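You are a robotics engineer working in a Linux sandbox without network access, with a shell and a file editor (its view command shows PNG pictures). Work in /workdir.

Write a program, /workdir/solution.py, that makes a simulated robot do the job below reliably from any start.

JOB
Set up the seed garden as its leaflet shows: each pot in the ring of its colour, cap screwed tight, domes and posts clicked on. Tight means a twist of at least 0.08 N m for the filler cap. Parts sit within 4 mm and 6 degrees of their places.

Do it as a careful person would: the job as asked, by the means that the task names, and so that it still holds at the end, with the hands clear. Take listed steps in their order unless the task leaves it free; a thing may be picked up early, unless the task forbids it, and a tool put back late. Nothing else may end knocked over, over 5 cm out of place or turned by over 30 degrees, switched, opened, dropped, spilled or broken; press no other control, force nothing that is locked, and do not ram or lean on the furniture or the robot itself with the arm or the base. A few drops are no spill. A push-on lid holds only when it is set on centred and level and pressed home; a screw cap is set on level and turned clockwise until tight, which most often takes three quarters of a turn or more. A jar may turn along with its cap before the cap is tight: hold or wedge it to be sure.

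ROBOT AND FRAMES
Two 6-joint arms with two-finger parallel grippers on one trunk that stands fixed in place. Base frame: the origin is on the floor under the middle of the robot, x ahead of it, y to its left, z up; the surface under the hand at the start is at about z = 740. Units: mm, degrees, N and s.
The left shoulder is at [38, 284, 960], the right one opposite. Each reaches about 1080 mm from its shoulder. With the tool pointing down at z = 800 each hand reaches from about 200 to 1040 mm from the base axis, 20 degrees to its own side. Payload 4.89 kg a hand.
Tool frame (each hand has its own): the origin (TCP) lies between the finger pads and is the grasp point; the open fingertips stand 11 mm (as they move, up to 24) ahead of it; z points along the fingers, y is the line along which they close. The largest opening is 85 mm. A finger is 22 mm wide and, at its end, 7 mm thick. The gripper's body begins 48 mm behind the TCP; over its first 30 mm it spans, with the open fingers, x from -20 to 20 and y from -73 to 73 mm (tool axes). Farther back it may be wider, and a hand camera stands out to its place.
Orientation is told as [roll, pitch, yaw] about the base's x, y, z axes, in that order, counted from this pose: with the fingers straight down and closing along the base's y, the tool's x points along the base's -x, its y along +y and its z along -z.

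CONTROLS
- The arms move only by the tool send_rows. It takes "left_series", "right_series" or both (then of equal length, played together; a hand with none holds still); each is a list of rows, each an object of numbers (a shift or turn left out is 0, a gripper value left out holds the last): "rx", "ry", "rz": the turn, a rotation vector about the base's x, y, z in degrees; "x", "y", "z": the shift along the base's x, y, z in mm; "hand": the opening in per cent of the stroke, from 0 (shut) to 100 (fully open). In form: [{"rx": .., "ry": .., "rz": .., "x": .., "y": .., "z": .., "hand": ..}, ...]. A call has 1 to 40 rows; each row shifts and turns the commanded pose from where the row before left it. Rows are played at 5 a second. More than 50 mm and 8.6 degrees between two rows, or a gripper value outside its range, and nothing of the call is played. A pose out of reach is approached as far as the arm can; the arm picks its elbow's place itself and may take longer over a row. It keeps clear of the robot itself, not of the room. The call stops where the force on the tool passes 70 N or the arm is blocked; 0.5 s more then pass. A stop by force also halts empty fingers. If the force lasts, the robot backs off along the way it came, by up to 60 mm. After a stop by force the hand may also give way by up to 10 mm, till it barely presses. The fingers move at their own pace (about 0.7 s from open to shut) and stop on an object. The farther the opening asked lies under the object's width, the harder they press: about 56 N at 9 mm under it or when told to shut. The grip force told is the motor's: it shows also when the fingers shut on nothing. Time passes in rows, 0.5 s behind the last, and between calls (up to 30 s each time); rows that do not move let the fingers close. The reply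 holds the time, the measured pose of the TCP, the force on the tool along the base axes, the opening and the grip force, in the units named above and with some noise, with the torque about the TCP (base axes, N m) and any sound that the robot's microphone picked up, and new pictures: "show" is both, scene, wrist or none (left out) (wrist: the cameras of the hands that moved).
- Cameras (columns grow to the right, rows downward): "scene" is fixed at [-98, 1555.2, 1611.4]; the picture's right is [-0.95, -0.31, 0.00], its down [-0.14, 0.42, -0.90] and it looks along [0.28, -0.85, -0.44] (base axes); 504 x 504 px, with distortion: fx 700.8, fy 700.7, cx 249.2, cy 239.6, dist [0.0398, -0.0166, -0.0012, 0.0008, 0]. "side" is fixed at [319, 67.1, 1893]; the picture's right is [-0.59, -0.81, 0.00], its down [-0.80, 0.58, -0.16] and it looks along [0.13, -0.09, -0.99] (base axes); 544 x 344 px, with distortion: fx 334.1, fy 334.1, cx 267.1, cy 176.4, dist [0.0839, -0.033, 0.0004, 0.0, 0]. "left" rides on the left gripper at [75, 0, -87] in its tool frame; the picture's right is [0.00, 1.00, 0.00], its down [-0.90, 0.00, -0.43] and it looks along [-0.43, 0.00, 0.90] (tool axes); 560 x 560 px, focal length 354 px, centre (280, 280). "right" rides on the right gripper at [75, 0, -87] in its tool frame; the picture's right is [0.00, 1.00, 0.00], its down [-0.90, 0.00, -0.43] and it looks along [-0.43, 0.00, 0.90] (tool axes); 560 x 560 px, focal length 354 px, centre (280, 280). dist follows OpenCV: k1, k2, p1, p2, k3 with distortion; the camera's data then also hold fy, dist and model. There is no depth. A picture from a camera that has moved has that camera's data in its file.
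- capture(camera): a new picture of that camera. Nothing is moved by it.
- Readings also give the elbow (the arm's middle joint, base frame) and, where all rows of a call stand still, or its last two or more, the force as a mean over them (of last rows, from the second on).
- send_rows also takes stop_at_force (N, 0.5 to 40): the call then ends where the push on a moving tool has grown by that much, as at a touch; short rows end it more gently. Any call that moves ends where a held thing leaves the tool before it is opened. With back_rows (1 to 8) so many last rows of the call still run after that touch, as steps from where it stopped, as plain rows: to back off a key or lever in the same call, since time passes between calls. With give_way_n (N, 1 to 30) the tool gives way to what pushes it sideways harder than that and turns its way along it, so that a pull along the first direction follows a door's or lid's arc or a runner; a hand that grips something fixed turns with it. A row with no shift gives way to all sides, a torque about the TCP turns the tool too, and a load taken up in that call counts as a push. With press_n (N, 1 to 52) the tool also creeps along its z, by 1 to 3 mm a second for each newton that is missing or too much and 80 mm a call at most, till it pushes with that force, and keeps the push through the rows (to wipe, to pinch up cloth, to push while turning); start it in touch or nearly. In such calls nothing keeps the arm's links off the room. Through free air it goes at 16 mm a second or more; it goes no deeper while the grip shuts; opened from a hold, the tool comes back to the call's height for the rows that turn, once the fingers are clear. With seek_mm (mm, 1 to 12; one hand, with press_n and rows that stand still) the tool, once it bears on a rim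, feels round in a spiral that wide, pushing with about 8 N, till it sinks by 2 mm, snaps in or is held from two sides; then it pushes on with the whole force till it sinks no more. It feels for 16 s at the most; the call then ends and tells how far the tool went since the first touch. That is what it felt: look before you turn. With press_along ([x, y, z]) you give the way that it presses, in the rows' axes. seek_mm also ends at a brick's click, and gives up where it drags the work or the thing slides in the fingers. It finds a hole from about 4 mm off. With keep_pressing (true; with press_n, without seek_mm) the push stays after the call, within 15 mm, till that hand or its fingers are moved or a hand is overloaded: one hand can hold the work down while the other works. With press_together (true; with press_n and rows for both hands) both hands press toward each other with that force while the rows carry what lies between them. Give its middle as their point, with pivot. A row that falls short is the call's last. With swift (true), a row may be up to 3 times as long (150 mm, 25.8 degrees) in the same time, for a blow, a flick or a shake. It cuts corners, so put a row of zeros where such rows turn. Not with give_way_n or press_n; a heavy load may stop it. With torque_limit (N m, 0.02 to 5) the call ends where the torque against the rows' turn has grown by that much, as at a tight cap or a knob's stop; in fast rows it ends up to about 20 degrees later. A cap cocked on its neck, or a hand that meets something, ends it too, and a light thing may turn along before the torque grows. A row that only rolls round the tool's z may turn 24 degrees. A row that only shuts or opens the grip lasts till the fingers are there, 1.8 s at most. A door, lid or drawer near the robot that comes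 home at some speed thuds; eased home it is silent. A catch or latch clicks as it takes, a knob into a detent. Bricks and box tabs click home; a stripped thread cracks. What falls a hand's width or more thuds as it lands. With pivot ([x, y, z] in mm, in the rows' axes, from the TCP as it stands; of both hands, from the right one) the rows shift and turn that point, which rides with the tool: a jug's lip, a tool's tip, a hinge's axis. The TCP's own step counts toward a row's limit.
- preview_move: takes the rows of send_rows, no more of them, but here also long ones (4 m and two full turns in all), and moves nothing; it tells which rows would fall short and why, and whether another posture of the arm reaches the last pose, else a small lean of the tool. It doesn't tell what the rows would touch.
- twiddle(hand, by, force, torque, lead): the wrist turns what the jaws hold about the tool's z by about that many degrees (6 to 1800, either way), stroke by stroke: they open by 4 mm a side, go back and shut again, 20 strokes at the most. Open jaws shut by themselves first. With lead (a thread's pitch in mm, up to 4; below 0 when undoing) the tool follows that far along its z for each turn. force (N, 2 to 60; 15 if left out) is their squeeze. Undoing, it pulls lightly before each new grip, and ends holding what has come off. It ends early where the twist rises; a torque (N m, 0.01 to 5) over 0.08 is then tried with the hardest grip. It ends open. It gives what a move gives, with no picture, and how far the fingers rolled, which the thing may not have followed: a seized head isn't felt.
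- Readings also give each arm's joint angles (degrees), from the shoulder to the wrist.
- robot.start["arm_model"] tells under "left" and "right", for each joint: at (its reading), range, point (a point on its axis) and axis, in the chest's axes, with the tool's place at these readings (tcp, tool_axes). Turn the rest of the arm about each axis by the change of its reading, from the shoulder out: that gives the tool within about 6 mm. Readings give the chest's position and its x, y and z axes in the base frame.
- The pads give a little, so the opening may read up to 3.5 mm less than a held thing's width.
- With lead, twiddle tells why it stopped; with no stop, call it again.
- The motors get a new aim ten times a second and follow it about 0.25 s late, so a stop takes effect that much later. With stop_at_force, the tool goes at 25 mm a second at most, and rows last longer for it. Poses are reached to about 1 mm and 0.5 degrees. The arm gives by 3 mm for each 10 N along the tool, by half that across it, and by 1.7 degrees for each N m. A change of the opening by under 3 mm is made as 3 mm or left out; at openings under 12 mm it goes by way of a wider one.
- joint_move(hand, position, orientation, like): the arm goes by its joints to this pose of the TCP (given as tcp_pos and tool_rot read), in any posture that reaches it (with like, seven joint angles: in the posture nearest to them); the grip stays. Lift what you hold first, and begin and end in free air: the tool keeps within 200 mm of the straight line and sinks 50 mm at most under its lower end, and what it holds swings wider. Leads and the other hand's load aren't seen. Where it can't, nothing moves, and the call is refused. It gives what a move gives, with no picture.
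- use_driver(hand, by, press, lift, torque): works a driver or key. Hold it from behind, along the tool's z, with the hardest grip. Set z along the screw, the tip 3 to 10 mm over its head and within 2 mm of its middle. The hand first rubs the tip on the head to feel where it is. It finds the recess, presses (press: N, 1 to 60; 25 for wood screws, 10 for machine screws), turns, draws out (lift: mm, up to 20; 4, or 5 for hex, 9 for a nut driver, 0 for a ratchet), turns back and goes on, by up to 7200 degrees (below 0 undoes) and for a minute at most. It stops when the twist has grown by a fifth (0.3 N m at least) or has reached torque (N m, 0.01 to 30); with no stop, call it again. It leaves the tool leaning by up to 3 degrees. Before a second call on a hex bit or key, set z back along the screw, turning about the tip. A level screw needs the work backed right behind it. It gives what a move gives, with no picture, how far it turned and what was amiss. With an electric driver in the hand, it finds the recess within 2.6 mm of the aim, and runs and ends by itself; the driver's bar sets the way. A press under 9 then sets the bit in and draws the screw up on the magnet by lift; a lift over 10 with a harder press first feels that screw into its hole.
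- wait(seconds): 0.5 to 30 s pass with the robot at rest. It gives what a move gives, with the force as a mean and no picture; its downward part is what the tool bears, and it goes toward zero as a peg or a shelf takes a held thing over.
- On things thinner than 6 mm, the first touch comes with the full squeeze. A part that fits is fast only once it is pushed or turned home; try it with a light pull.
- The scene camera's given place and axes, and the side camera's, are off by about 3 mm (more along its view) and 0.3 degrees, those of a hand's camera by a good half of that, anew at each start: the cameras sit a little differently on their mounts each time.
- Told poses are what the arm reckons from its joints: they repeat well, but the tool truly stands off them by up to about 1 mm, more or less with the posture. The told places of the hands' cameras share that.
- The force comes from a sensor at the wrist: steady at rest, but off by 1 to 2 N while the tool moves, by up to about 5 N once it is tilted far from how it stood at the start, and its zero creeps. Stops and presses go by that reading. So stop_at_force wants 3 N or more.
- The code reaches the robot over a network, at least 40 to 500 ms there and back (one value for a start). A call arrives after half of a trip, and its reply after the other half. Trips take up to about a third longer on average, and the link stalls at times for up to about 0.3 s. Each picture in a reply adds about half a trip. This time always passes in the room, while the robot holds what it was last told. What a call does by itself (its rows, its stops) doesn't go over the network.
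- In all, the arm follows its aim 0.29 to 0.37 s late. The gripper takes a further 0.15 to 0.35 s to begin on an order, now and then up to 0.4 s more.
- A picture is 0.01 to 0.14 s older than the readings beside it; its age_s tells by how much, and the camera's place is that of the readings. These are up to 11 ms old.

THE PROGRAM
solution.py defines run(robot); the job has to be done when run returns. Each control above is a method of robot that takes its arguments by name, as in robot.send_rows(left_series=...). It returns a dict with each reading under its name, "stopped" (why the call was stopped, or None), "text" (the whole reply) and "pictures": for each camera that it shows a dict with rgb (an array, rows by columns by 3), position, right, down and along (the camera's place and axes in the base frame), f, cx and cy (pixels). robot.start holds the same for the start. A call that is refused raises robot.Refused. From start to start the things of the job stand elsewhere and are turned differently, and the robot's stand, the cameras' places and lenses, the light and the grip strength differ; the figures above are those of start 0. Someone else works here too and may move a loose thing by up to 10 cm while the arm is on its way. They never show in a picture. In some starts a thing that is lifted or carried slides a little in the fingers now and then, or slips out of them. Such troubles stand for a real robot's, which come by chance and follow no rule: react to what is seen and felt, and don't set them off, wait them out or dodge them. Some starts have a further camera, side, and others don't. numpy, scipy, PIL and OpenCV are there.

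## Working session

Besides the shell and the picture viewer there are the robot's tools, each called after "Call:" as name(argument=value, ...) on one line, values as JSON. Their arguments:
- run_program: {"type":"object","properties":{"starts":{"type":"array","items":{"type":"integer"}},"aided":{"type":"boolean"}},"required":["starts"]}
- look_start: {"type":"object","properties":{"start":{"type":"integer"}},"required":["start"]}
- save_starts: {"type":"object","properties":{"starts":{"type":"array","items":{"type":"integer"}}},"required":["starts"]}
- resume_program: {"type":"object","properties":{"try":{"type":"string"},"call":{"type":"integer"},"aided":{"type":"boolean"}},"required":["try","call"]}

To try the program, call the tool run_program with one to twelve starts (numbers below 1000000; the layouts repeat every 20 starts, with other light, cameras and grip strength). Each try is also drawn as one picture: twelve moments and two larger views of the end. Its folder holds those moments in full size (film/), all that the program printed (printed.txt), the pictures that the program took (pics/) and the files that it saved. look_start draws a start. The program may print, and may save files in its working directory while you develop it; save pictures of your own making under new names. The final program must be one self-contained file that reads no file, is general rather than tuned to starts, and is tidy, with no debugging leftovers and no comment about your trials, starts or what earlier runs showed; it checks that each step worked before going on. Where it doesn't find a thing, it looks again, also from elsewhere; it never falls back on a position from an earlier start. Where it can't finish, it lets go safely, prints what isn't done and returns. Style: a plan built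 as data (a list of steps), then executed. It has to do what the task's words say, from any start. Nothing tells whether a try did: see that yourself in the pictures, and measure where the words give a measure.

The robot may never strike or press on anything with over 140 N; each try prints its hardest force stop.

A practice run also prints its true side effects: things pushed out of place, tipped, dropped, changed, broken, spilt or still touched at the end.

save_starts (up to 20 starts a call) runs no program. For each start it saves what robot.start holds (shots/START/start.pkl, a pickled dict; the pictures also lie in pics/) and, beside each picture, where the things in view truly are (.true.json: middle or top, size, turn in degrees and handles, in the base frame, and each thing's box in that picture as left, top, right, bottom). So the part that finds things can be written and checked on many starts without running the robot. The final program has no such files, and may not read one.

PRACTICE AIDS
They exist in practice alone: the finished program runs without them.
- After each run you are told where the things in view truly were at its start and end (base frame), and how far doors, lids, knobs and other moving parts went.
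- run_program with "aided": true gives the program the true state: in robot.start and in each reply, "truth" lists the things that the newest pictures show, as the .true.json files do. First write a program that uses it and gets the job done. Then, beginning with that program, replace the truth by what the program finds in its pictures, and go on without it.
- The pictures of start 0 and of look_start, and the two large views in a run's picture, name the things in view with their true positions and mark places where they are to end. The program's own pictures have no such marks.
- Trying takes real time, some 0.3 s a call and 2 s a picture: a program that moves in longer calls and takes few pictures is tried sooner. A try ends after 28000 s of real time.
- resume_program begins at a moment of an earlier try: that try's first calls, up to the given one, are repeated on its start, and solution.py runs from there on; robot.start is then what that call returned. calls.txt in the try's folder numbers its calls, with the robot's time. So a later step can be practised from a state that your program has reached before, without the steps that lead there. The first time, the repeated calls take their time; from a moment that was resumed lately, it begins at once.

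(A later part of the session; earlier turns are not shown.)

View /tmp/c708.png

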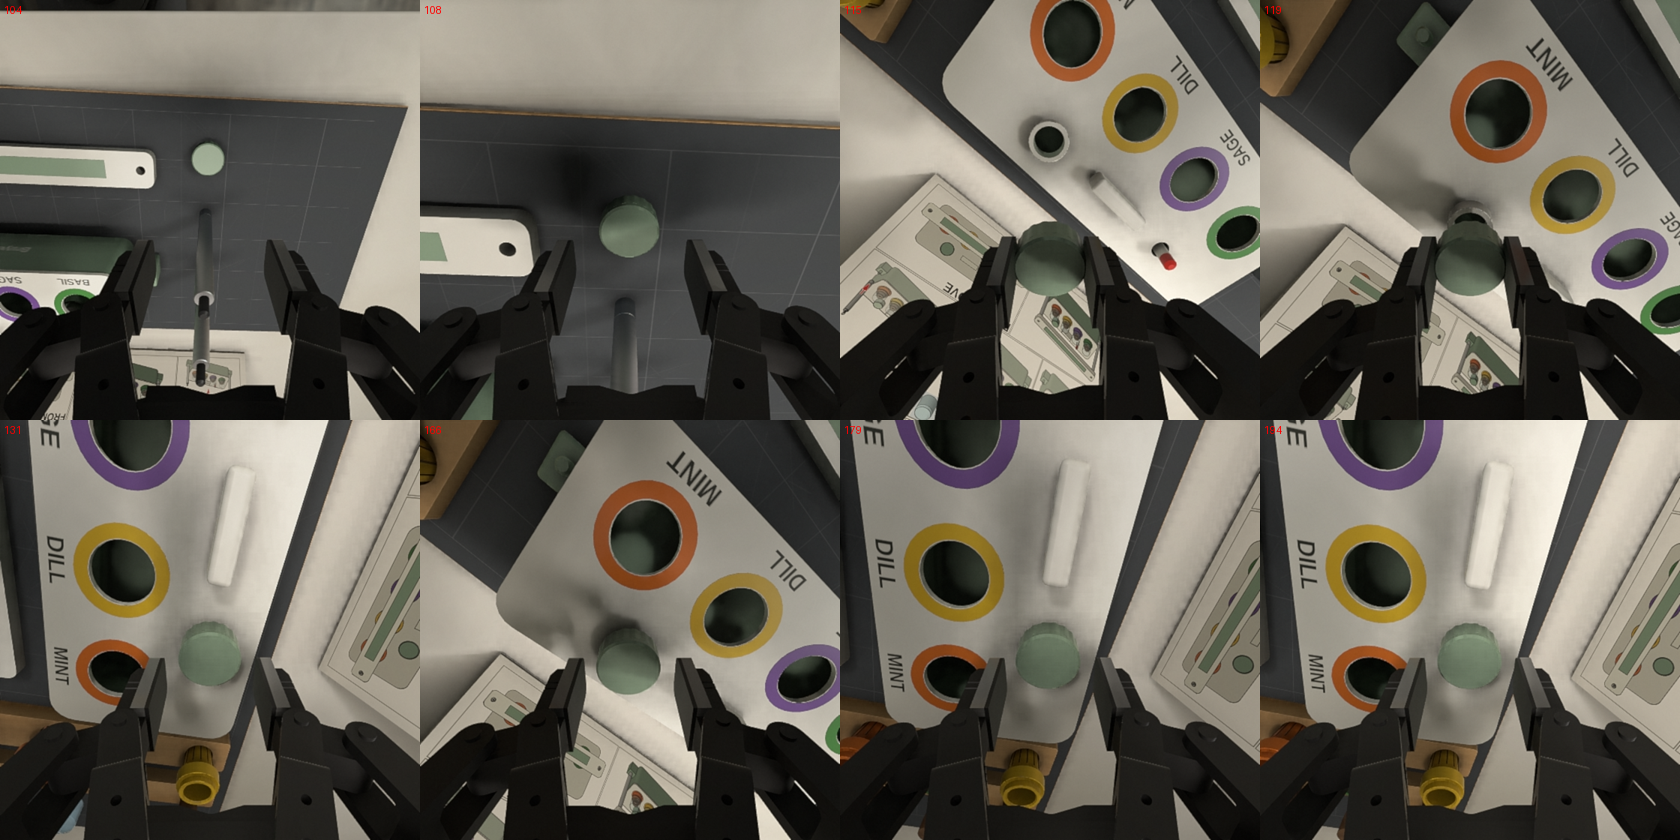

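Call:
run_program(starts=[710,711,713,714,715,717,718,719,832,845,856,868])

```text
start 710: the program ran to its end; ended at 1256 s after 589 calls; force stops 0; side effects: none; picture: runs/052_start710/film.png
truly, at the start (base frame, mm): garden tank middle [490.0, 93.0, 787.0], turned -89.0 degrees; level float middle [540.0, 322.0, 790.0], turned -89.0 degrees; grow deck middle [422.0, 436.0, 765.0], turned 1.0 degrees; green net pot middle [473.0, -143.0, 780.0], turned -89.0 degrees; seed sponge middle [322.0, -216.0, 783.0], turned -89.0 degrees; purple net pot middle [321.0, -146.0, 780.0], turned -89.0 degrees; seed sponge middle [398.0, -214.0, 783.0], turned -89.0 degrees; yellow net pot middle [549.0, -141.0, 780.0], turned -89.0 degrees; seed sponge middle [474.0, -213.0, 783.0], turned -89.0 degrees; orange net pot middle [397.0, -144.0, 780.0], turned -89.0 degrees; seed sponge middle [550.0, -211.0, 783.0], turned -89.0 degrees; lamp bar middle [340.0, 89.0, 757.0], turned -89.0 degrees; filler cap middle [320.0, 317.0, 758.0], turned -89.0 degrees; sprouting dome middle [324.0, -286.0, 765.0], turned -89.0 degrees; sprouting dome middle [400.0, -284.0, 765.0], turned -89.0 degrees; sprouting dome middle [476.0, -283.0, 765.0], turned -89.0 degrees
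truly, at the end (base frame, mm): garden tank middle [490.0, 93.0, 787.0], turned -89.0 degrees; level float middle [523.0, 158.0, 812.0], turned -43.0 degrees; grow deck middle [491.0, 92.0, 833.0], turned -89.0 degrees; green net pot middle [468.0, 191.0, 817.0], turned -147.0 degrees; seed sponge middle [468.0, 191.0, 823.0], turned -87.0 degrees; purple net pot middle [471.0, 125.0, 817.0], turned -131.0 degrees; seed sponge middle [473.0, -7.0, 823.0], turned -87.0 degrees; yellow net pot middle [472.0, 59.0, 817.0], turned -132.0 degrees; seed sponge middle [470.0, 125.0, 823.0], turned -86.0 degrees; orange net pot middle [474.0, -7.0, 817.0], turned -87.0 degrees; seed sponge middle [472.0, 60.0, 823.0], turned -87.0 degrees; lamp bar middle [471.0, 93.0, 927.0], turned -89.0 degrees; filler cap middle [526.0, 27.0, 837.0], turned 57.0 degrees; sprouting dome middle [474.0, -7.0, 857.0], turned -147.0 degrees; sprouting dome middle [472.0, 59.0, 857.0], turned -87.0 degrees; sprouting dome middle [468.0, 191.0, 857.0], turned -87.0 degrees
The seed garden is set up.

start 711: the program ran to its end; ended at 1060 s after 651 calls; force stops 0; side effects: none; picture: runs/052_start711/film.png
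truly, at the start (base frame, mm): garden tank middle [504.0, 79.0, 787.0], turned -90.0 degrees; level float middle [559.0, 307.0, 790.0], turned -90.0 degrees; grow deck middle [444.0, 424.0, 765.0], turned 0.0 degrees; green net pot middle [482.0, -156.0, 780.0], turned -90.0 degrees; seed sponge middle [329.0, -226.0, 783.0], turned -90.0 degrees; purple net pot middle [330.0, -156.0, 780.0], turned -90.0 degrees; seed sponge middle [405.0, -226.0, 783.0], turned -90.0 degrees; yellow net pot middle [558.0, -156.0, 780.0], turned -90.0 degrees; seed sponge middle [481.0, -226.0, 783.0], turned -90.0 degrees; orange net pot middle [406.0, -156.0, 780.0], turned -90.0 degrees; seed sponge middle [557.0, -226.0, 783.0], turned -90.0 degrees; lamp bar middle [354.0, 79.0, 757.0], turned -90.0 degrees; filler cap middle [339.0, 307.0, 758.0], turned -90.0 degrees; sprouting dome middle [329.0, -296.0, 765.0], turned -90.0 degrees; sprouting dome middle [405.0, -296.0, 765.0], turned -90.0 degrees; sprouting dome middle [481.0, -296.0, 765.0], turned -90.0 degrees
truly, at the end (base frame, mm): garden tank middle [512.0, 84.0, 787.0], turned -99.0 degrees; level float middle [555.0, 145.0, 812.0], turned -82.0 degrees; grow deck middle [513.0, 82.0, 833.0], turned -99.0 degrees; green net pot middle [509.0, 184.0, 817.0], turned -83.0 degrees; seed sponge middle [499.0, 120.0, 823.0], turned -84.0 degrees; purple net pot middle [499.0, 119.0, 817.0], turned -115.0 degrees; seed sponge middle [479.0, -12.0, 823.0], turned -84.0 degrees; yellow net pot middle [490.0, 54.0, 817.0], turned 7.0 degrees; seed sponge middle [490.0, 54.0, 823.0], turned -84.0 degrees; orange net pot middle [479.0, -12.0, 817.0], turned -84.0 degrees; seed sponge middle [509.0, 184.0, 823.0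], turned -83.0 degrees; lamp bar middle [492.0, 86.0, 927.0], turned -98.0 degrees; filler cap middle [537.0, 12.0, 837.0], turned 44.0 degrees; sprouting dome middle [490.0, 54.0, 857.0], turned -98.0 degrees; sprouting dome middle [509.0, 184.0, 857.0], turned -84.0 degrees; sprouting dome middle [479.0, -12.0, 857.0], turned -84.0 degrees
Taking it up again: the cap is not surely tight
The seed garden is set up.

start 713: the program ran to its end; ended at 1019 s after 590 calls; force stops 0; side effects: none; picture: runs/052_start713/film.png
truly, at the start (base frame, mm): garden tank middle [516.0, 2.0, 787.0], turned -89.0 degrees; level float middle [569.0, 231.0, 790.0], turned -89.0 degrees; grow deck middle [452.0, 346.0, 765.0], turned 1.0 degrees; green net pot middle [497.0, -233.0, 780.0], turned -89.0 degrees; seed sponge middle [346.0, -305.0, 783.0], turned -89.0 degrees; purple net pot middle [345.0, -235.0, 780.0], turned -89.0 degrees; seed sponge middle [422.0, -304.0, 783.0], turned -89.0 degrees; yellow net pot middle [573.0, -232.0, 780.0], turned -89.0 degrees; seed sponge middle [498.0, -303.0, 783.0], turned -89.0 degrees; orange net pot middle [421.0, -234.0, 780.0], turned -89.0 degrees; seed sponge middle [573.0, -302.0, 783.0], turned -89.0 degrees; lamp bar middle [366.0, 0.0, 757.0], turned -89.0 degrees; filler cap middle [349.0, 228.0, 758.0], turned -89.0 degrees; sprouting dome middle [346.0, -375.0, 765.0], turned -89.0 degrees; sprouting dome middle [422.0, -374.0, 765.0], turned -89.0 degrees; sprouting dome middle [498.0, -373.0, 765.0], turned -89.0 degrees
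truly, at the end (base frame, mm): garden tank middle [517.0, 2.0, 787.0], turned -89.0 degrees; level float middle [550.0, 68.0, 812.0], turned -44.0 degrees; grow deck middle [517.0, 1.0, 833.0], turned -89.0 degrees; green net pot middle [497.0, 99.0, 817.0], turned -134.0 degrees; seed sponge middle [496.0, 100.0, 823.0], turned -88.0 degrees; purple net pot middle [497.0, 33.0, 817.0], turned -134.0 degrees; seed sponge middle [499.0, -98.0, 823.0], turned -88.0 degrees; yellow net pot middle [499.0, -32.0, 817.0], turned -134.0 degrees; seed sponge middle [497.0, 34.0, 823.0], turned -88.0 degrees; orange net pot middle [499.0, -98.0, 817.0], turned -89.0 degrees; seed sponge middle [499.0, -31.0, 823.0], turned -88.0 degrees; lamp bar middle [497.0, 1.0, 927.0], turned -90.0 degrees; filler cap middle [552.0, -65.0, 837.0], turned 55.0 degrees; sprouting dome middle [499.0, -98.0, 857.0], turned -133.0 degrees; sprouting dome middle [497.0, 99.0, 857.0], turned -74.0 degrees; sprouting dome middle [499.0, -32.0, 857.0], turned -89.0 degrees
The seed garden is set up.

start 714: the program ran to its end; ended at 898 s after 338 calls; force stops 0; side effects: none; picture: runs/052_start714/film.png
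truly, at the start (base frame, mm): garden tank middle [533.0, 29.0, 787.0], turned -89.0 degrees; level float middle [585.0, 257.0, 790.0], turned -89.0 degrees; grow deck middle [469.0, 373.0, 765.0], turned 1.0 degrees; green net pot middle [513.0, -207.0, 780.0], turned -89.0 degrees; seed sponge middle [362.0, -278.0, 783.0], turned -89.0 degrees; purple net pot middle [361.0, -208.0, 780.0], turned -89.0 degrees; seed sponge middle [438.0, -277.0, 783.0], turned -89.0 degrees; yellow net pot middle [589.0, -206.0, 780.0], turned -89.0 degrees; seed sponge middle [514.0, -277.0, 783.0], turned -89.0 degrees; orange net pot middle [437.0, -207.0, 780.0], turned -89.0 degrees; seed sponge middle [590.0, -276.0, 783.0], turned -89.0 degrees; lamp bar middle [383.0, 27.0, 757.0], turned -89.0 degrees; filler cap middle [365.0, 255.0, 758.0], turned -89.0 degrees; sprouting dome middle [363.0, -348.0, 765.0], turned -89.0 degrees; sprouting dome middle [439.0, -347.0, 765.0], turned -89.0 degrees; sprouting dome middle [515.0, -347.0, 765.0], turned -89.0 degrees
truly, at the end (base frame, mm): garden tank middle [538.0, 33.0, 787.0], turned -98.0 degrees; level float middle [586.0, 93.0, 813.0], turned -54.0 degrees; grow deck middle [546.0, 33.0, 840.0], turned -100.0 degrees; green net pot middle [513.0, -207.0, 780.0], turned -89.0 degrees; seed sponge middle [362.0, -278.0, 783.0], turned -89.0 degrees; purple net pot middle [361.0, -208.0, 780.0], turned -89.0 degrees; seed sponge middle [438.0, -277.0, 783.0], turned -89.0 degrees; yellow net pot middle [589.0, -206.0, 780.0], turned -89.0 degrees; seed sponge middle [514.0, -277.0, 783.0], turned -89.0 degrees; orange net pot middle [437.0, -207.0, 780.0], turned -89.0 degrees; seed sponge middle [590.0, -276.0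, 783.0], turned -89.0 degrees; lamp bar middle [383.0, 27.0, 757.0], turned -89.0 degrees; filler cap middle [567.0, -38.0, 848.0], turned -164.0 degrees; sprouting dome middle [363.0, -348.0, 765.0], turned -89.0 degrees; sprouting dome middle [439.0, -347.0, 765.0], turned -89.0 degrees; sprouting dome middle [515.0, -347.0, 765.0], turned -89.0 degrees
Taking it up again: the deck is nowhere to be seen
Taking it up again: the deck is nowhere to be seen
Taking it up again: the deck is nowhere to be seen
Taking it up again: the deck is nowhere to be seen
Taking it up again: the deck is nowhere to be seen
Taking it up again: the deck is nowhere to be seen
Taking it up again: the deck is nowhere to be seen
Taking it up again: the deck is nowhere to be seen
Taking it up again: the deck is nowhere to be seen
Taking it up again: the deck is nowhere to be seen
Taking it up again: the deck is nowhere to be seen
Taking it up again: the deck is nowhere to be seen
Not done: cap, float, orange pot, yellow pot, purple pot, green pot, sponge 1, sponge 2, sponge 3, sponge 4, dome 1, dome 2, dome 3, dome 4, post 1, post 2, lamp bar

start 715: the program ran to its end; ended at 1041 s after 591 calls; force stops 0; side effects: none; picture: runs/052_start715/film.png
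truly, at the start (base frame, mm): garden tank middle [511.0, 42.0, 787.0], turned -86.0 degrees; level float middle [549.0, 274.0, 790.0], turned -86.0 degrees; grow deck middle [426.0, 382.0, 765.0], turned 4.0 degrees; green net pot middle [506.0, -194.0, 780.0], turned -86.0 degrees; seed sponge middle [360.0, -275.0, 783.0], turned -86.0 degrees; purple net pot middle [355.0, -205.0, 780.0], turned -86.0 degrees; seed sponge middle [436.0, -269.0, 783.0], turned -86.0 degrees; yellow net pot middle [582.0, -188.0, 780.0], turned -86.0 degrees; seed sponge middle [511.0, -264.0, 783.0], turned -86.0 degrees; orange net pot middle [431.0, -199.0, 780.0], turned -86.0 degrees; seed sponge middle [587.0, -258.0, 783.0], turned -86.0 degrees; lamp bar middle [361.0, 31.0, 757.0], turned -86.0 degrees; filler cap middle [330.0, 257.0, 758.0], turned -86.0 degrees; sprouting dome middle [365.0, -345.0, 765.0], turned -86.0 degrees; sprouting dome middle [441.0, -339.0, 765.0], turned -86.0 degrees; sprouting dome middle [517.0, -333.0, 765.0], turned -86.0 degrees
truly, at the end (base frame, mm): garden tank middle [512.0, 42.0, 787.0], turned -86.0 degrees; level float middle [541.0, 110.0, 812.0], turned -37.0 degrees; grow deck middle [511.0, 41.0, 833.0], turned -85.0 degrees; green net pot middle [485.0, 138.0, 817.0], turned -99.0 degrees; seed sponge middle [490.0, 73.0, 823.0], turned -82.0 degrees; purple net pot middle [490.0, 73.0, 817.0], turned -96.0 degrees; seed sponge middle [494.0, 7.0, 823.0], turned -79.0 degrees; yellow net pot middle [495.0, 6.0, 817.0], turned -97.0 degrees; seed sponge middle [484.0, 139.0, 823.0], turned -76.0 degrees; orange net pot middle [500.0, -58.0, 817.0], turned -66.0 degrees; seed sponge middle [499.0, -58.0, 823.0],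 turned -79.0 degrees; lamp bar middle [492.0, 41.0, 927.0], turned -86.0 degrees; filler cap middle [550.0, -22.0, 837.0], turned 62.0 degrees; sprouting dome middle [495.0, 6.0, 857.0], turned -81.0 degrees; sprouting dome middle [485.0, 138.0, 857.0], turned -66.0 degrees; sprouting dome middle [490.0, 73.0, 857.0], turned 174.0 degrees
The seed garden is set up.

start 717: the program ran to its end; ended at 1086 s after 711 calls; force stops 0; side effects: none; picture: runs/052_start717/film.png
truly, at the start (base frame, mm): garden tank middle [488.0, 19.0, 787.0], turned -92.0 degrees; level float middle [550.0, 246.0, 790.0], turned -92.0 degrees; grow deck middle [438.0, 366.0, 765.0], turned -2.0 degrees; green net pot middle [460.0, -215.0, 780.0], turned -92.0 degrees; seed sponge middle [306.0, -281.0, 783.0], turned -92.0 degrees; purple net pot middle [308.0, -211.0, 780.0], turned -92.0 degrees; seed sponge middle [382.0, -283.0, 783.0], turned -92.0 degrees; yellow net pot middle [536.0, -217.0, 780.0], turned -92.0 degrees; seed sponge middle [458.0, -285.0, 783.0], turned -92.0 degrees; orange net pot middle [384.0, -213.0, 780.0], turned -92.0 degrees; seed sponge middle [534.0, -287.0, 783.0], turned -92.0 degrees; lamp bar middle [338.0, 24.0, 757.0], turned -92.0 degrees; filler cap middle [330.0, 252.0, 758.0], turned -92.0 degrees; sprouting dome middle [304.0, -351.0, 765.0], turned -92.0 degrees; sprouting dome middle [380.0, -353.0, 765.0], turned -92.0 degrees; sprouting dome middle [456.0, -355.0, 765.0], turned -92.0 degrees
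truly, at the end (base frame, mm): garden tank middle [489.0, 19.0, 787.0], turned -92.0 degrees; level float middle [525.0, 84.0, 812.0], turned -48.0 degrees; grow deck middle [488.0, 18.0, 833.0], turned -91.0 degrees; green net pot middle [472.0, 117.0, 817.0], turned -48.0 degrees; seed sponge middle [469.0, 52.0, 823.0], turned -94.0 degrees; purple net pot middle [470.0, 51.0, 817.0], turned -138.0 degrees; seed sponge middle [466.0, -79.0, 823.0], turned -94.0 degrees; yellow net pot middle [469.0, -14.0, 817.0], turned 37.0 degrees; seed sponge middle [469.0, -14.0, 823.0], turned -95.0 degrees; orange net pot middle [467.0, -80.0, 817.0], turned -93.0 degrees; seed sponge middle [471.0, 118.0, 823.0], turned -96.0 degrees; lamp bar middle [469.0, 19.0, 927.0], turned -91.0 degrees; filler cap middle [521.0, -49.0, 837.0], turned 142.0 degrees; sprouting dome middle [469.0, -14.0, 857.0], turned -168.0 degrees; sprouting dome middle [467.0, -80.0, 857.0], turned -93.0 degrees; sprouting dome middle [472.0, 117.0, 857.0], turned -82.0 degrees
Taking it up again: the lamp bar does not sit in its place
Taking it up again: the lamp bar does not sit in its place
The seed garden is set up.

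start 718: the program ran to its end; ended at 1479 s after 902 calls; force stops 0; side effects: none; picture: runs/052_start718/film.png
truly, at the start (base frame, mm): garden tank middle [526.0, 137.0, 787.0], turned -90.0 degrees; level float middle [580.0, 365.0, 790.0], turned -90.0 degrees; grow deck middle [464.0, 482.0, 765.0], turned 0.0 degrees; green net pot middle [506.0, -98.0, 780.0], turned -90.0 degrees; seed sponge middle [354.0, -169.0, 783.0], turned -90.0 degrees; purple net pot middle [354.0, -99.0, 780.0], turned -90.0 degrees; seed sponge middle [430.0, -168.0, 783.0], turned -90.0 degrees; yellow net pot middle [582.0, -98.0, 780.0], turned -90.0 degrees; seed sponge middle [506.0, -168.0, 783.0], turned -90.0 degrees; orange net pot middle [430.0, -98.0, 780.0], turned -90.0 degrees; seed sponge middle [582.0, -168.0, 783.0], turned -90.0 degrees; lamp bar middle [376.0, 136.0, 757.0], turned -90.0 degrees; filler cap middle [360.0, 364.0, 758.0], turned -90.0 degrees; sprouting dome middle [354.0, -239.0, 765.0], turned -90.0 degrees; sprouting dome middle [430.0, -238.0, 765.0], turned -90.0 degrees; sprouting dome middle [506.0, -238.0, 765.0], turned -90.0 degrees
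truly, at the end (base frame, mm): garden tank middle [525.0, 137.0, 787.0], turned -89.0 degrees; level float middle [558.0, 204.0, 812.0], turned -116.0 degrees; grow deck middle [525.0, 138.0, 833.0], turned -88.0 degrees; green net pot middle [502.0, 236.0, 817.0], turned -72.0 degrees; seed sponge middle [504.0, 171.0, 823.0], turned -88.0 degrees; purple net pot middle [505.0, 170.0, 817.0], turned -104.0 degrees; seed sponge middle [509.0, 39.0, 823.0], turned -87.0 degrees; yellow net pot middle [506.0, 105.0, 817.0], turned -162.0 degrees; seed sponge middle [506.0, 106.0, 823.0], turned -88.0 degrees; orange net pot middle [509.0, 38.0, 817.0], turned -87.0 degrees; seed sponge middle [502.0, 237.0, 823.0], turned -88.0 degrees; lamp bar middle [505.0, 138.0, 927.0], turned -89.0 degrees; filler cap middle [561.0, 73.0, 837.0], turned 47.0 degrees; sprouting dome middle [506.0, 105.0, 857.0], turned -88.0 degrees; sprouting dome middle [505.0, 170.0, 857.0], turned -88.0 degrees; sprouting dome middle [509.0, 38.0, 857.0], turned -43.0 degrees
Taking it up again: the deck does not sit in its place
Taking it up again: the deck does not sit in its place
Taking it up again: the deck does not sit in its place
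Taking it up again: the deck does not sit in its place
Taking it up again: the lamp bar has been moved
Taking it up again: the lamp bar has been moved
Taking it up again: the lamp bar has been moved
The seed garden is set up.

start 719: the program ran to its end; ended at 1205 s after 639 calls; force stops 0; side effects: none; picture: runs/052_start719/film.png
truly, at the start (base frame, mm): garden tank middle [480.0, 127.0, 787.0], turned -91.0 degrees; level float middle [541.0, 353.0, 790.0], turned -91.0 degrees; grow deck middle [428.0, 473.0, 765.0], turned -1.0 degrees; green net pot middle [453.0, -108.0, 780.0], turned -91.0 degrees; seed sponge middle [300.0, -174.0, 783.0], turned -91.0 degrees; purple net pot middle [301.0, -105.0, 780.0], turned -91.0 degrees; seed sponge middle [376.0, -176.0, 783.0], turned -91.0 degrees; yellow net pot middle [529.0, -110.0, 780.0], turned -91.0 degrees; seed sponge middle [452.0, -178.0, 783.0], turned -91.0 degrees; orange net pot middle [377.0, -106.0, 780.0], turned -91.0 degrees; seed sponge middle [528.0, -180.0, 783.0], turned -91.0 degrees; lamp bar middle [331.0, 130.0, 757.0], turned -91.0 degrees; filler cap middle [321.0, 358.0, 758.0], turned -91.0 degrees; sprouting dome middle [298.0, -244.0, 765.0], turned -91.0 degrees; sprouting dome middle [374.0, -246.0, 765.0], turned -91.0 degrees; sprouting dome middle [450.0, -248.0, 765.0], turned -91.0 degrees
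truly, at the end (base frame, mm): garden tank middle [481.0, 126.0, 787.0], turned -91.0 degrees; level float middle [517.0, 191.0, 812.0], turned -47.0 degrees; grow deck middle [483.0, 125.0, 833.0], turned -91.0 degrees; green net pot middle [465.0, 225.0, 817.0], turned -47.0 degrees; seed sponge middle [464.0, 159.0, 823.0], turned -93.0 degrees; purple net pot middle [464.0, 159.0, 817.0], turned -138.0 degrees; seed sponge middle [463.0, 93.0, 823.0], turned -94.0 degrees; yellow net pot middle [462.0, 93.0, 817.0], turned 42.0 degrees; seed sponge middle [460.0, 27.0, 823.0], turned -95.0 degrees; orange net pot middle [461.0, 27.0, 817.0], turned -92.0 degrees; seed sponge middle [464.0, 225.0, 823.0], turned -93.0 degrees; lamp bar middle [462.0, 127.0, 927.0], turned -91.0 degrees; filler cap middle [515.0, 58.0, 837.0], turned 94.0 degrees; sprouting dome middle [461.0, 27.0, 857.0], turned -62.0 degrees; sprouting dome middle [462.0, 93.0, 857.0], turned -153.0 degrees; sprouting dome middle [465.0, 225.0, 857.0], turned -107.0 degrees
The seed garden is set up.

start 832: the program ran to its end; ended at 936 s after 586 calls; force stops 0; side effects: none; picture: runs/052_start832/film.png
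truly, at the start (base frame, mm): garden tank middle [726.0, 69.0, 787.0], turned -92.0 degrees; level float middle [787.0, 295.0, 790.0], turned -92.0 degrees; grow deck middle [676.0, 416.0, 765.0], turned -2.0 degrees; green net pot middle [697.0, -165.0, 780.0], turned -92.0 degrees; seed sponge middle [543.0, -231.0, 783.0], turned -92.0 degrees; purple net pot middle [545.0, -161.0, 780.0], turned -92.0 degrees; seed sponge middle [619.0, -233.0, 783.0], turned -92.0 degrees; yellow net pot middle [773.0, -167.0, 780.0], turned -92.0 degrees; seed sponge middle [695.0, -235.0, 783.0], turned -92.0 degrees; orange net pot middle [621.0, -163.0, 780.0], turned -92.0 degrees; seed sponge middle [771.0, -237.0, 783.0], turned -92.0 degrees; lamp bar middle [576.0, 73.0, 757.0], turned -92.0 degrees; filler cap middle [567.0, 302.0, 758.0], turned -92.0 degrees; sprouting dome middle [541.0, -301.0, 765.0], turned -92.0 degrees; sprouting dome middle [617.0, -303.0, 765.0], turned -92.0 degrees; sprouting dome middle [693.0, -305.0, 765.0], turned -92.0 degrees
truly, at the end (base frame, mm): garden tank middle [726.0, 69.0, 787.0], turned -92.0 degrees; level float middle [763.0, 134.0, 812.0], turned -48.0 degrees; grow deck middle [725.0, 69.0, 833.0], turned -92.0 degrees; green net pot middle [709.0, 169.0, 817.0], turned -49.0 degrees; seed sponge middle [709.0, 169.0, 823.0], turned -95.0 degrees; purple net pot middle [707.0, 102.0, 817.0], turned -138.0 degrees; seed sponge middle [704.0, 37.0, 823.0], turned -94.0 degrees; yellow net pot middle [705.0, 36.0, 817.0], turned -138.0 degrees; seed sponge middle [703.0, -30.0, 823.0], turned -94.0 degrees; orange net pot middle [703.0, -30.0, 817.0], turned -94.0 degrees; seed sponge middle [706.0, 103.0, 823.0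], turned -94.0 degrees; lamp bar middle [706.0, 70.0, 927.0], turned -92.0 degrees; filler cap middle [757.0, 2.0, 837.0], turned 143.0 degrees; sprouting dome middle [703.0, -30.0, 857.0], turned -93.0 degrees; sprouting dome middle [707.0, 102.0, 857.0], turned 102.0 degrees; sprouting dome middle [709.0, 169.0, 857.0], turned -93.0 degrees
The seed garden is set up.

start 845: the program ran to its end; ended at 1202 s after 570 calls; force stops 0; side effects: none; picture: runs/052_start845/film.png
truly, at the start (base frame, mm): garden tank middle [499.0, 81.0, 787.0], turned -92.0 degrees; level float middle [561.0, 308.0, 790.0], turned -92.0 degrees; grow deck middle [450.0, 428.0, 765.0], turned -2.0 degrees; green net pot middle [471.0, -153.0, 780.0], turned -92.0 degrees; seed sponge middle [317.0, -218.0, 783.0], turned -92.0 degrees; purple net pot middle [319.0, -148.0, 780.0], turned -92.0 degrees; seed sponge middle [393.0, -221.0, 783.0], turned -92.0 degrees; yellow net pot middle [547.0, -155.0, 780.0], turned -92.0 degrees; seed sponge middle [469.0, -223.0, 783.0], turned -92.0 degrees; orange net pot middle [395.0, -151.0, 780.0], turned -92.0 degrees; seed sponge middle [544.0, -225.0, 783.0], turned -92.0 degrees; lamp bar middle [350.0, 86.0, 757.0], turned -92.0 degrees; filler cap middle [341.0, 314.0, 758.0], turned -92.0 degrees; sprouting dome middle [315.0, -288.0, 765.0], turned -92.0 degrees; sprouting dome middle [391.0, -291.0, 765.0], turned -92.0 degrees; sprouting dome middle [466.0, -293.0, 765.0], turned -92.0 degrees
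truly, at the end (base frame, mm): garden tank middle [500.0, 81.0, 787.0], turned -92.0 degrees; level float middle [537.0, 147.0, 812.0], turned -48.0 degrees; grow deck middle [500.0, 81.0, 833.0], turned -91.0 degrees; green net pot middle [483.0, 181.0, 817.0], turned -78.0 degrees; seed sponge middle [482.0, 115.0, 823.0], turned -95.0 degrees; purple net pot middle [483.0, 115.0, 817.0], turned -114.0 degrees; seed sponge middle [480.0, 49.0, 823.0], turned -94.0 degrees; yellow net pot middle [481.0, 49.0, 817.0], turned -113.0 degrees; seed sponge middle [479.0, -16.0, 823.0], turned -94.0 degrees; orange net pot middle [479.0, -17.0, 817.0], turned -92.0 degrees; seed sponge middle [482.0, 182.0, 823.0], turned -94.0 degrees; lamp bar middle [480.0, 82.0, 927.0], turned -92.0 degrees; filler cap middle [533.0, 15.0, 837.0], turned 144.0 degrees; sprouting dome middle [481.0, 49.0, 857.0], turned 12.0 degrees; sprouting dome middle [483.0, 181.0, 857.0], turned -63.0 degrees; sprouting dome middle [483.0, 115.0, 857.0], turned -78.0 degrees
The seed garden is set up.

start 856: the program ran to its end; ended at 1169 s after 772 calls; force stops 0; side effects: none; picture: runs/052_start856/film.png
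truly, at the start (base frame, mm): garden tank middle [471.0, 49.0, 787.0], turned -91.0 degrees; level float middle [531.0, 276.0, 790.0], turned -91.0 degrees; grow deck middle [419.0, 396.0, 765.0], turned -1.0 degrees; green net pot middle [443.0, -185.0, 780.0], turned -91.0 degrees; seed sponge middle [290.0, -251.0, 783.0], turned -91.0 degrees; purple net pot middle [291.0, -181.0, 780.0], turned -91.0 degrees; seed sponge middle [366.0, -253.0, 783.0], turned -91.0 degrees; yellow net pot middle [519.0, -187.0, 780.0], turned -91.0 degrees; seed sponge middle [442.0, -255.0, 783.0], turned -91.0 degrees; orange net pot middle [367.0, -183.0, 780.0], turned -91.0 degrees; seed sponge middle [518.0, -257.0, 783.0], turned -91.0 degrees; lamp bar middle [321.0, 53.0, 757.0], turned -91.0 degrees; filler cap middle [311.0, 281.0, 758.0], turned -91.0 degrees; sprouting dome middle [288.0, -321.0, 765.0], turned -91.0 degrees; sprouting dome middle [364.0, -323.0, 765.0], turned -91.0 degrees; sprouting dome middle [440.0, -325.0, 765.0], turned -91.0 degrees
truly, at the end (base frame, mm): garden tank middle [475.0, 49.0, 787.0], turned -89.0 degrees; level float middle [508.0, 115.0, 812.0], turned -136.0 degrees; grow deck middle [476.0, 49.0, 833.0], turned -89.0 degrees; green net pot middle [455.0, 148.0, 817.0], turned -136.0 degrees; seed sponge middle [456.0, 83.0, 823.0], turned -91.0 degrees; purple net pot middle [457.0, 83.0, 817.0], turned -136.0 degrees; seed sponge middle [457.0, -49.0, 823.0], turned -93.0 degrees; yellow net pot middle [457.0, 15.0, 817.0], turned -135.0 degrees; seed sponge middle [458.0, 16.0, 823.0], turned -98.0 degrees; orange net pot middle [458.0, -49.0, 817.0], turned -92.0 degrees; seed sponge middle [455.0, 149.0, 823.0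], turned -91.0 degrees; lamp bar middle [455.0, 48.0, 927.0], turned -89.0 degrees; filler cap middle [511.0, -16.0, 837.0], turned 145.0 degrees; sprouting dome middle [457.0, 15.0, 857.0], turned 0.0 degrees; sprouting dome middle [458.0, -49.0, 857.0], turned -91.0 degrees; sprouting dome middle [457.0, 83.0, 857.0], turned -91.0 degrees
Taking it up again: the cap is not surely tight
The seed garden is set up.

start 868: the program ran to its end; ended at 962 s after 576 calls; force stops 0; side effects: none; picture: runs/052_start868/film.png
truly, at the start (base frame, mm): garden tank middle [502.0, 54.0, 787.0], turned -93.0 degrees; level float middle [568.0, 279.0, 790.0], turned -93.0 degrees; grow deck middle [458.0, 401.0, 765.0], turned -3.0 degrees; green net pot middle [469.0, -180.0, 780.0], turned -93.0 degrees; seed sponge middle [314.0, -243.0, 783.0], turned -93.0 degrees; purple net pot middle [318.0, -173.0, 780.0], turned -93.0 degrees; seed sponge middle [390.0, -246.0, 783.0], turned -93.0 degrees; yellow net pot middle [545.0, -183.0, 780.0], turned -93.0 degrees; seed sponge middle [466.0, -250.0, 783.0], turned -93.0 degrees; orange net pot middle [393.0, -176.0, 780.0], turned -93.0 degrees; seed sponge middle [542.0, -253.0, 783.0], turned -93.0 degrees; lamp bar middle [352.0, 61.0, 757.0], turned -93.0 degrees; filler cap middle [348.0, 289.0, 758.0], turned -93.0 degrees; sprouting dome middle [311.0, -313.0, 765.0], turned -93.0 degrees; sprouting dome middle [387.0, -316.0, 765.0], turned -93.0 degrees; sprouting dome middle [463.0, -320.0, 765.0], turned -93.0 degrees
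truly, at the end (base frame, mm): garden tank middle [503.0, 54.0, 787.0], turned -93.0 degrees; level float middle [540.0, 117.0, 812.0], turned -48.0 degrees; grow deck middle [503.0, 53.0, 833.0], turned -92.0 degrees; green net pot middle [486.0, 152.0, 817.0], turned -50.0 degrees; seed sponge middle [486.0, 153.0, 823.0], turned -94.0 degrees; purple net pot middle [484.0, 86.0, 817.0], turned 176.0 degrees; seed sponge middle [482.0, 21.0, 823.0], turned -101.0 degrees; yellow net pot middle [482.0, 20.0, 817.0], turned -139.0 degrees; seed sponge middle [480.0, -44.0, 823.0], turned -96.0 degrees; orange net pot middle [480.0, -45.0, 817.0], turned -95.0 degrees; seed sponge middle [483.0, 86.0, 823.0], turned -96.0 degrees; lamp bar middle [483.0, 54.0, 927.0], turned -93.0 degrees; filler cap middle [534.0, -15.0, 837.0], turned 143.0 degrees; sprouting dome middle [482.0, 20.0, 857.0], turned -157.0 degrees; sprouting dome middle [480.0, -45.0, 857.0], turned -140.0 degrees; sprouting dome middle [486.0, 152.0, 857.0], turned -127.0 degrees
The seed garden is set up.
```

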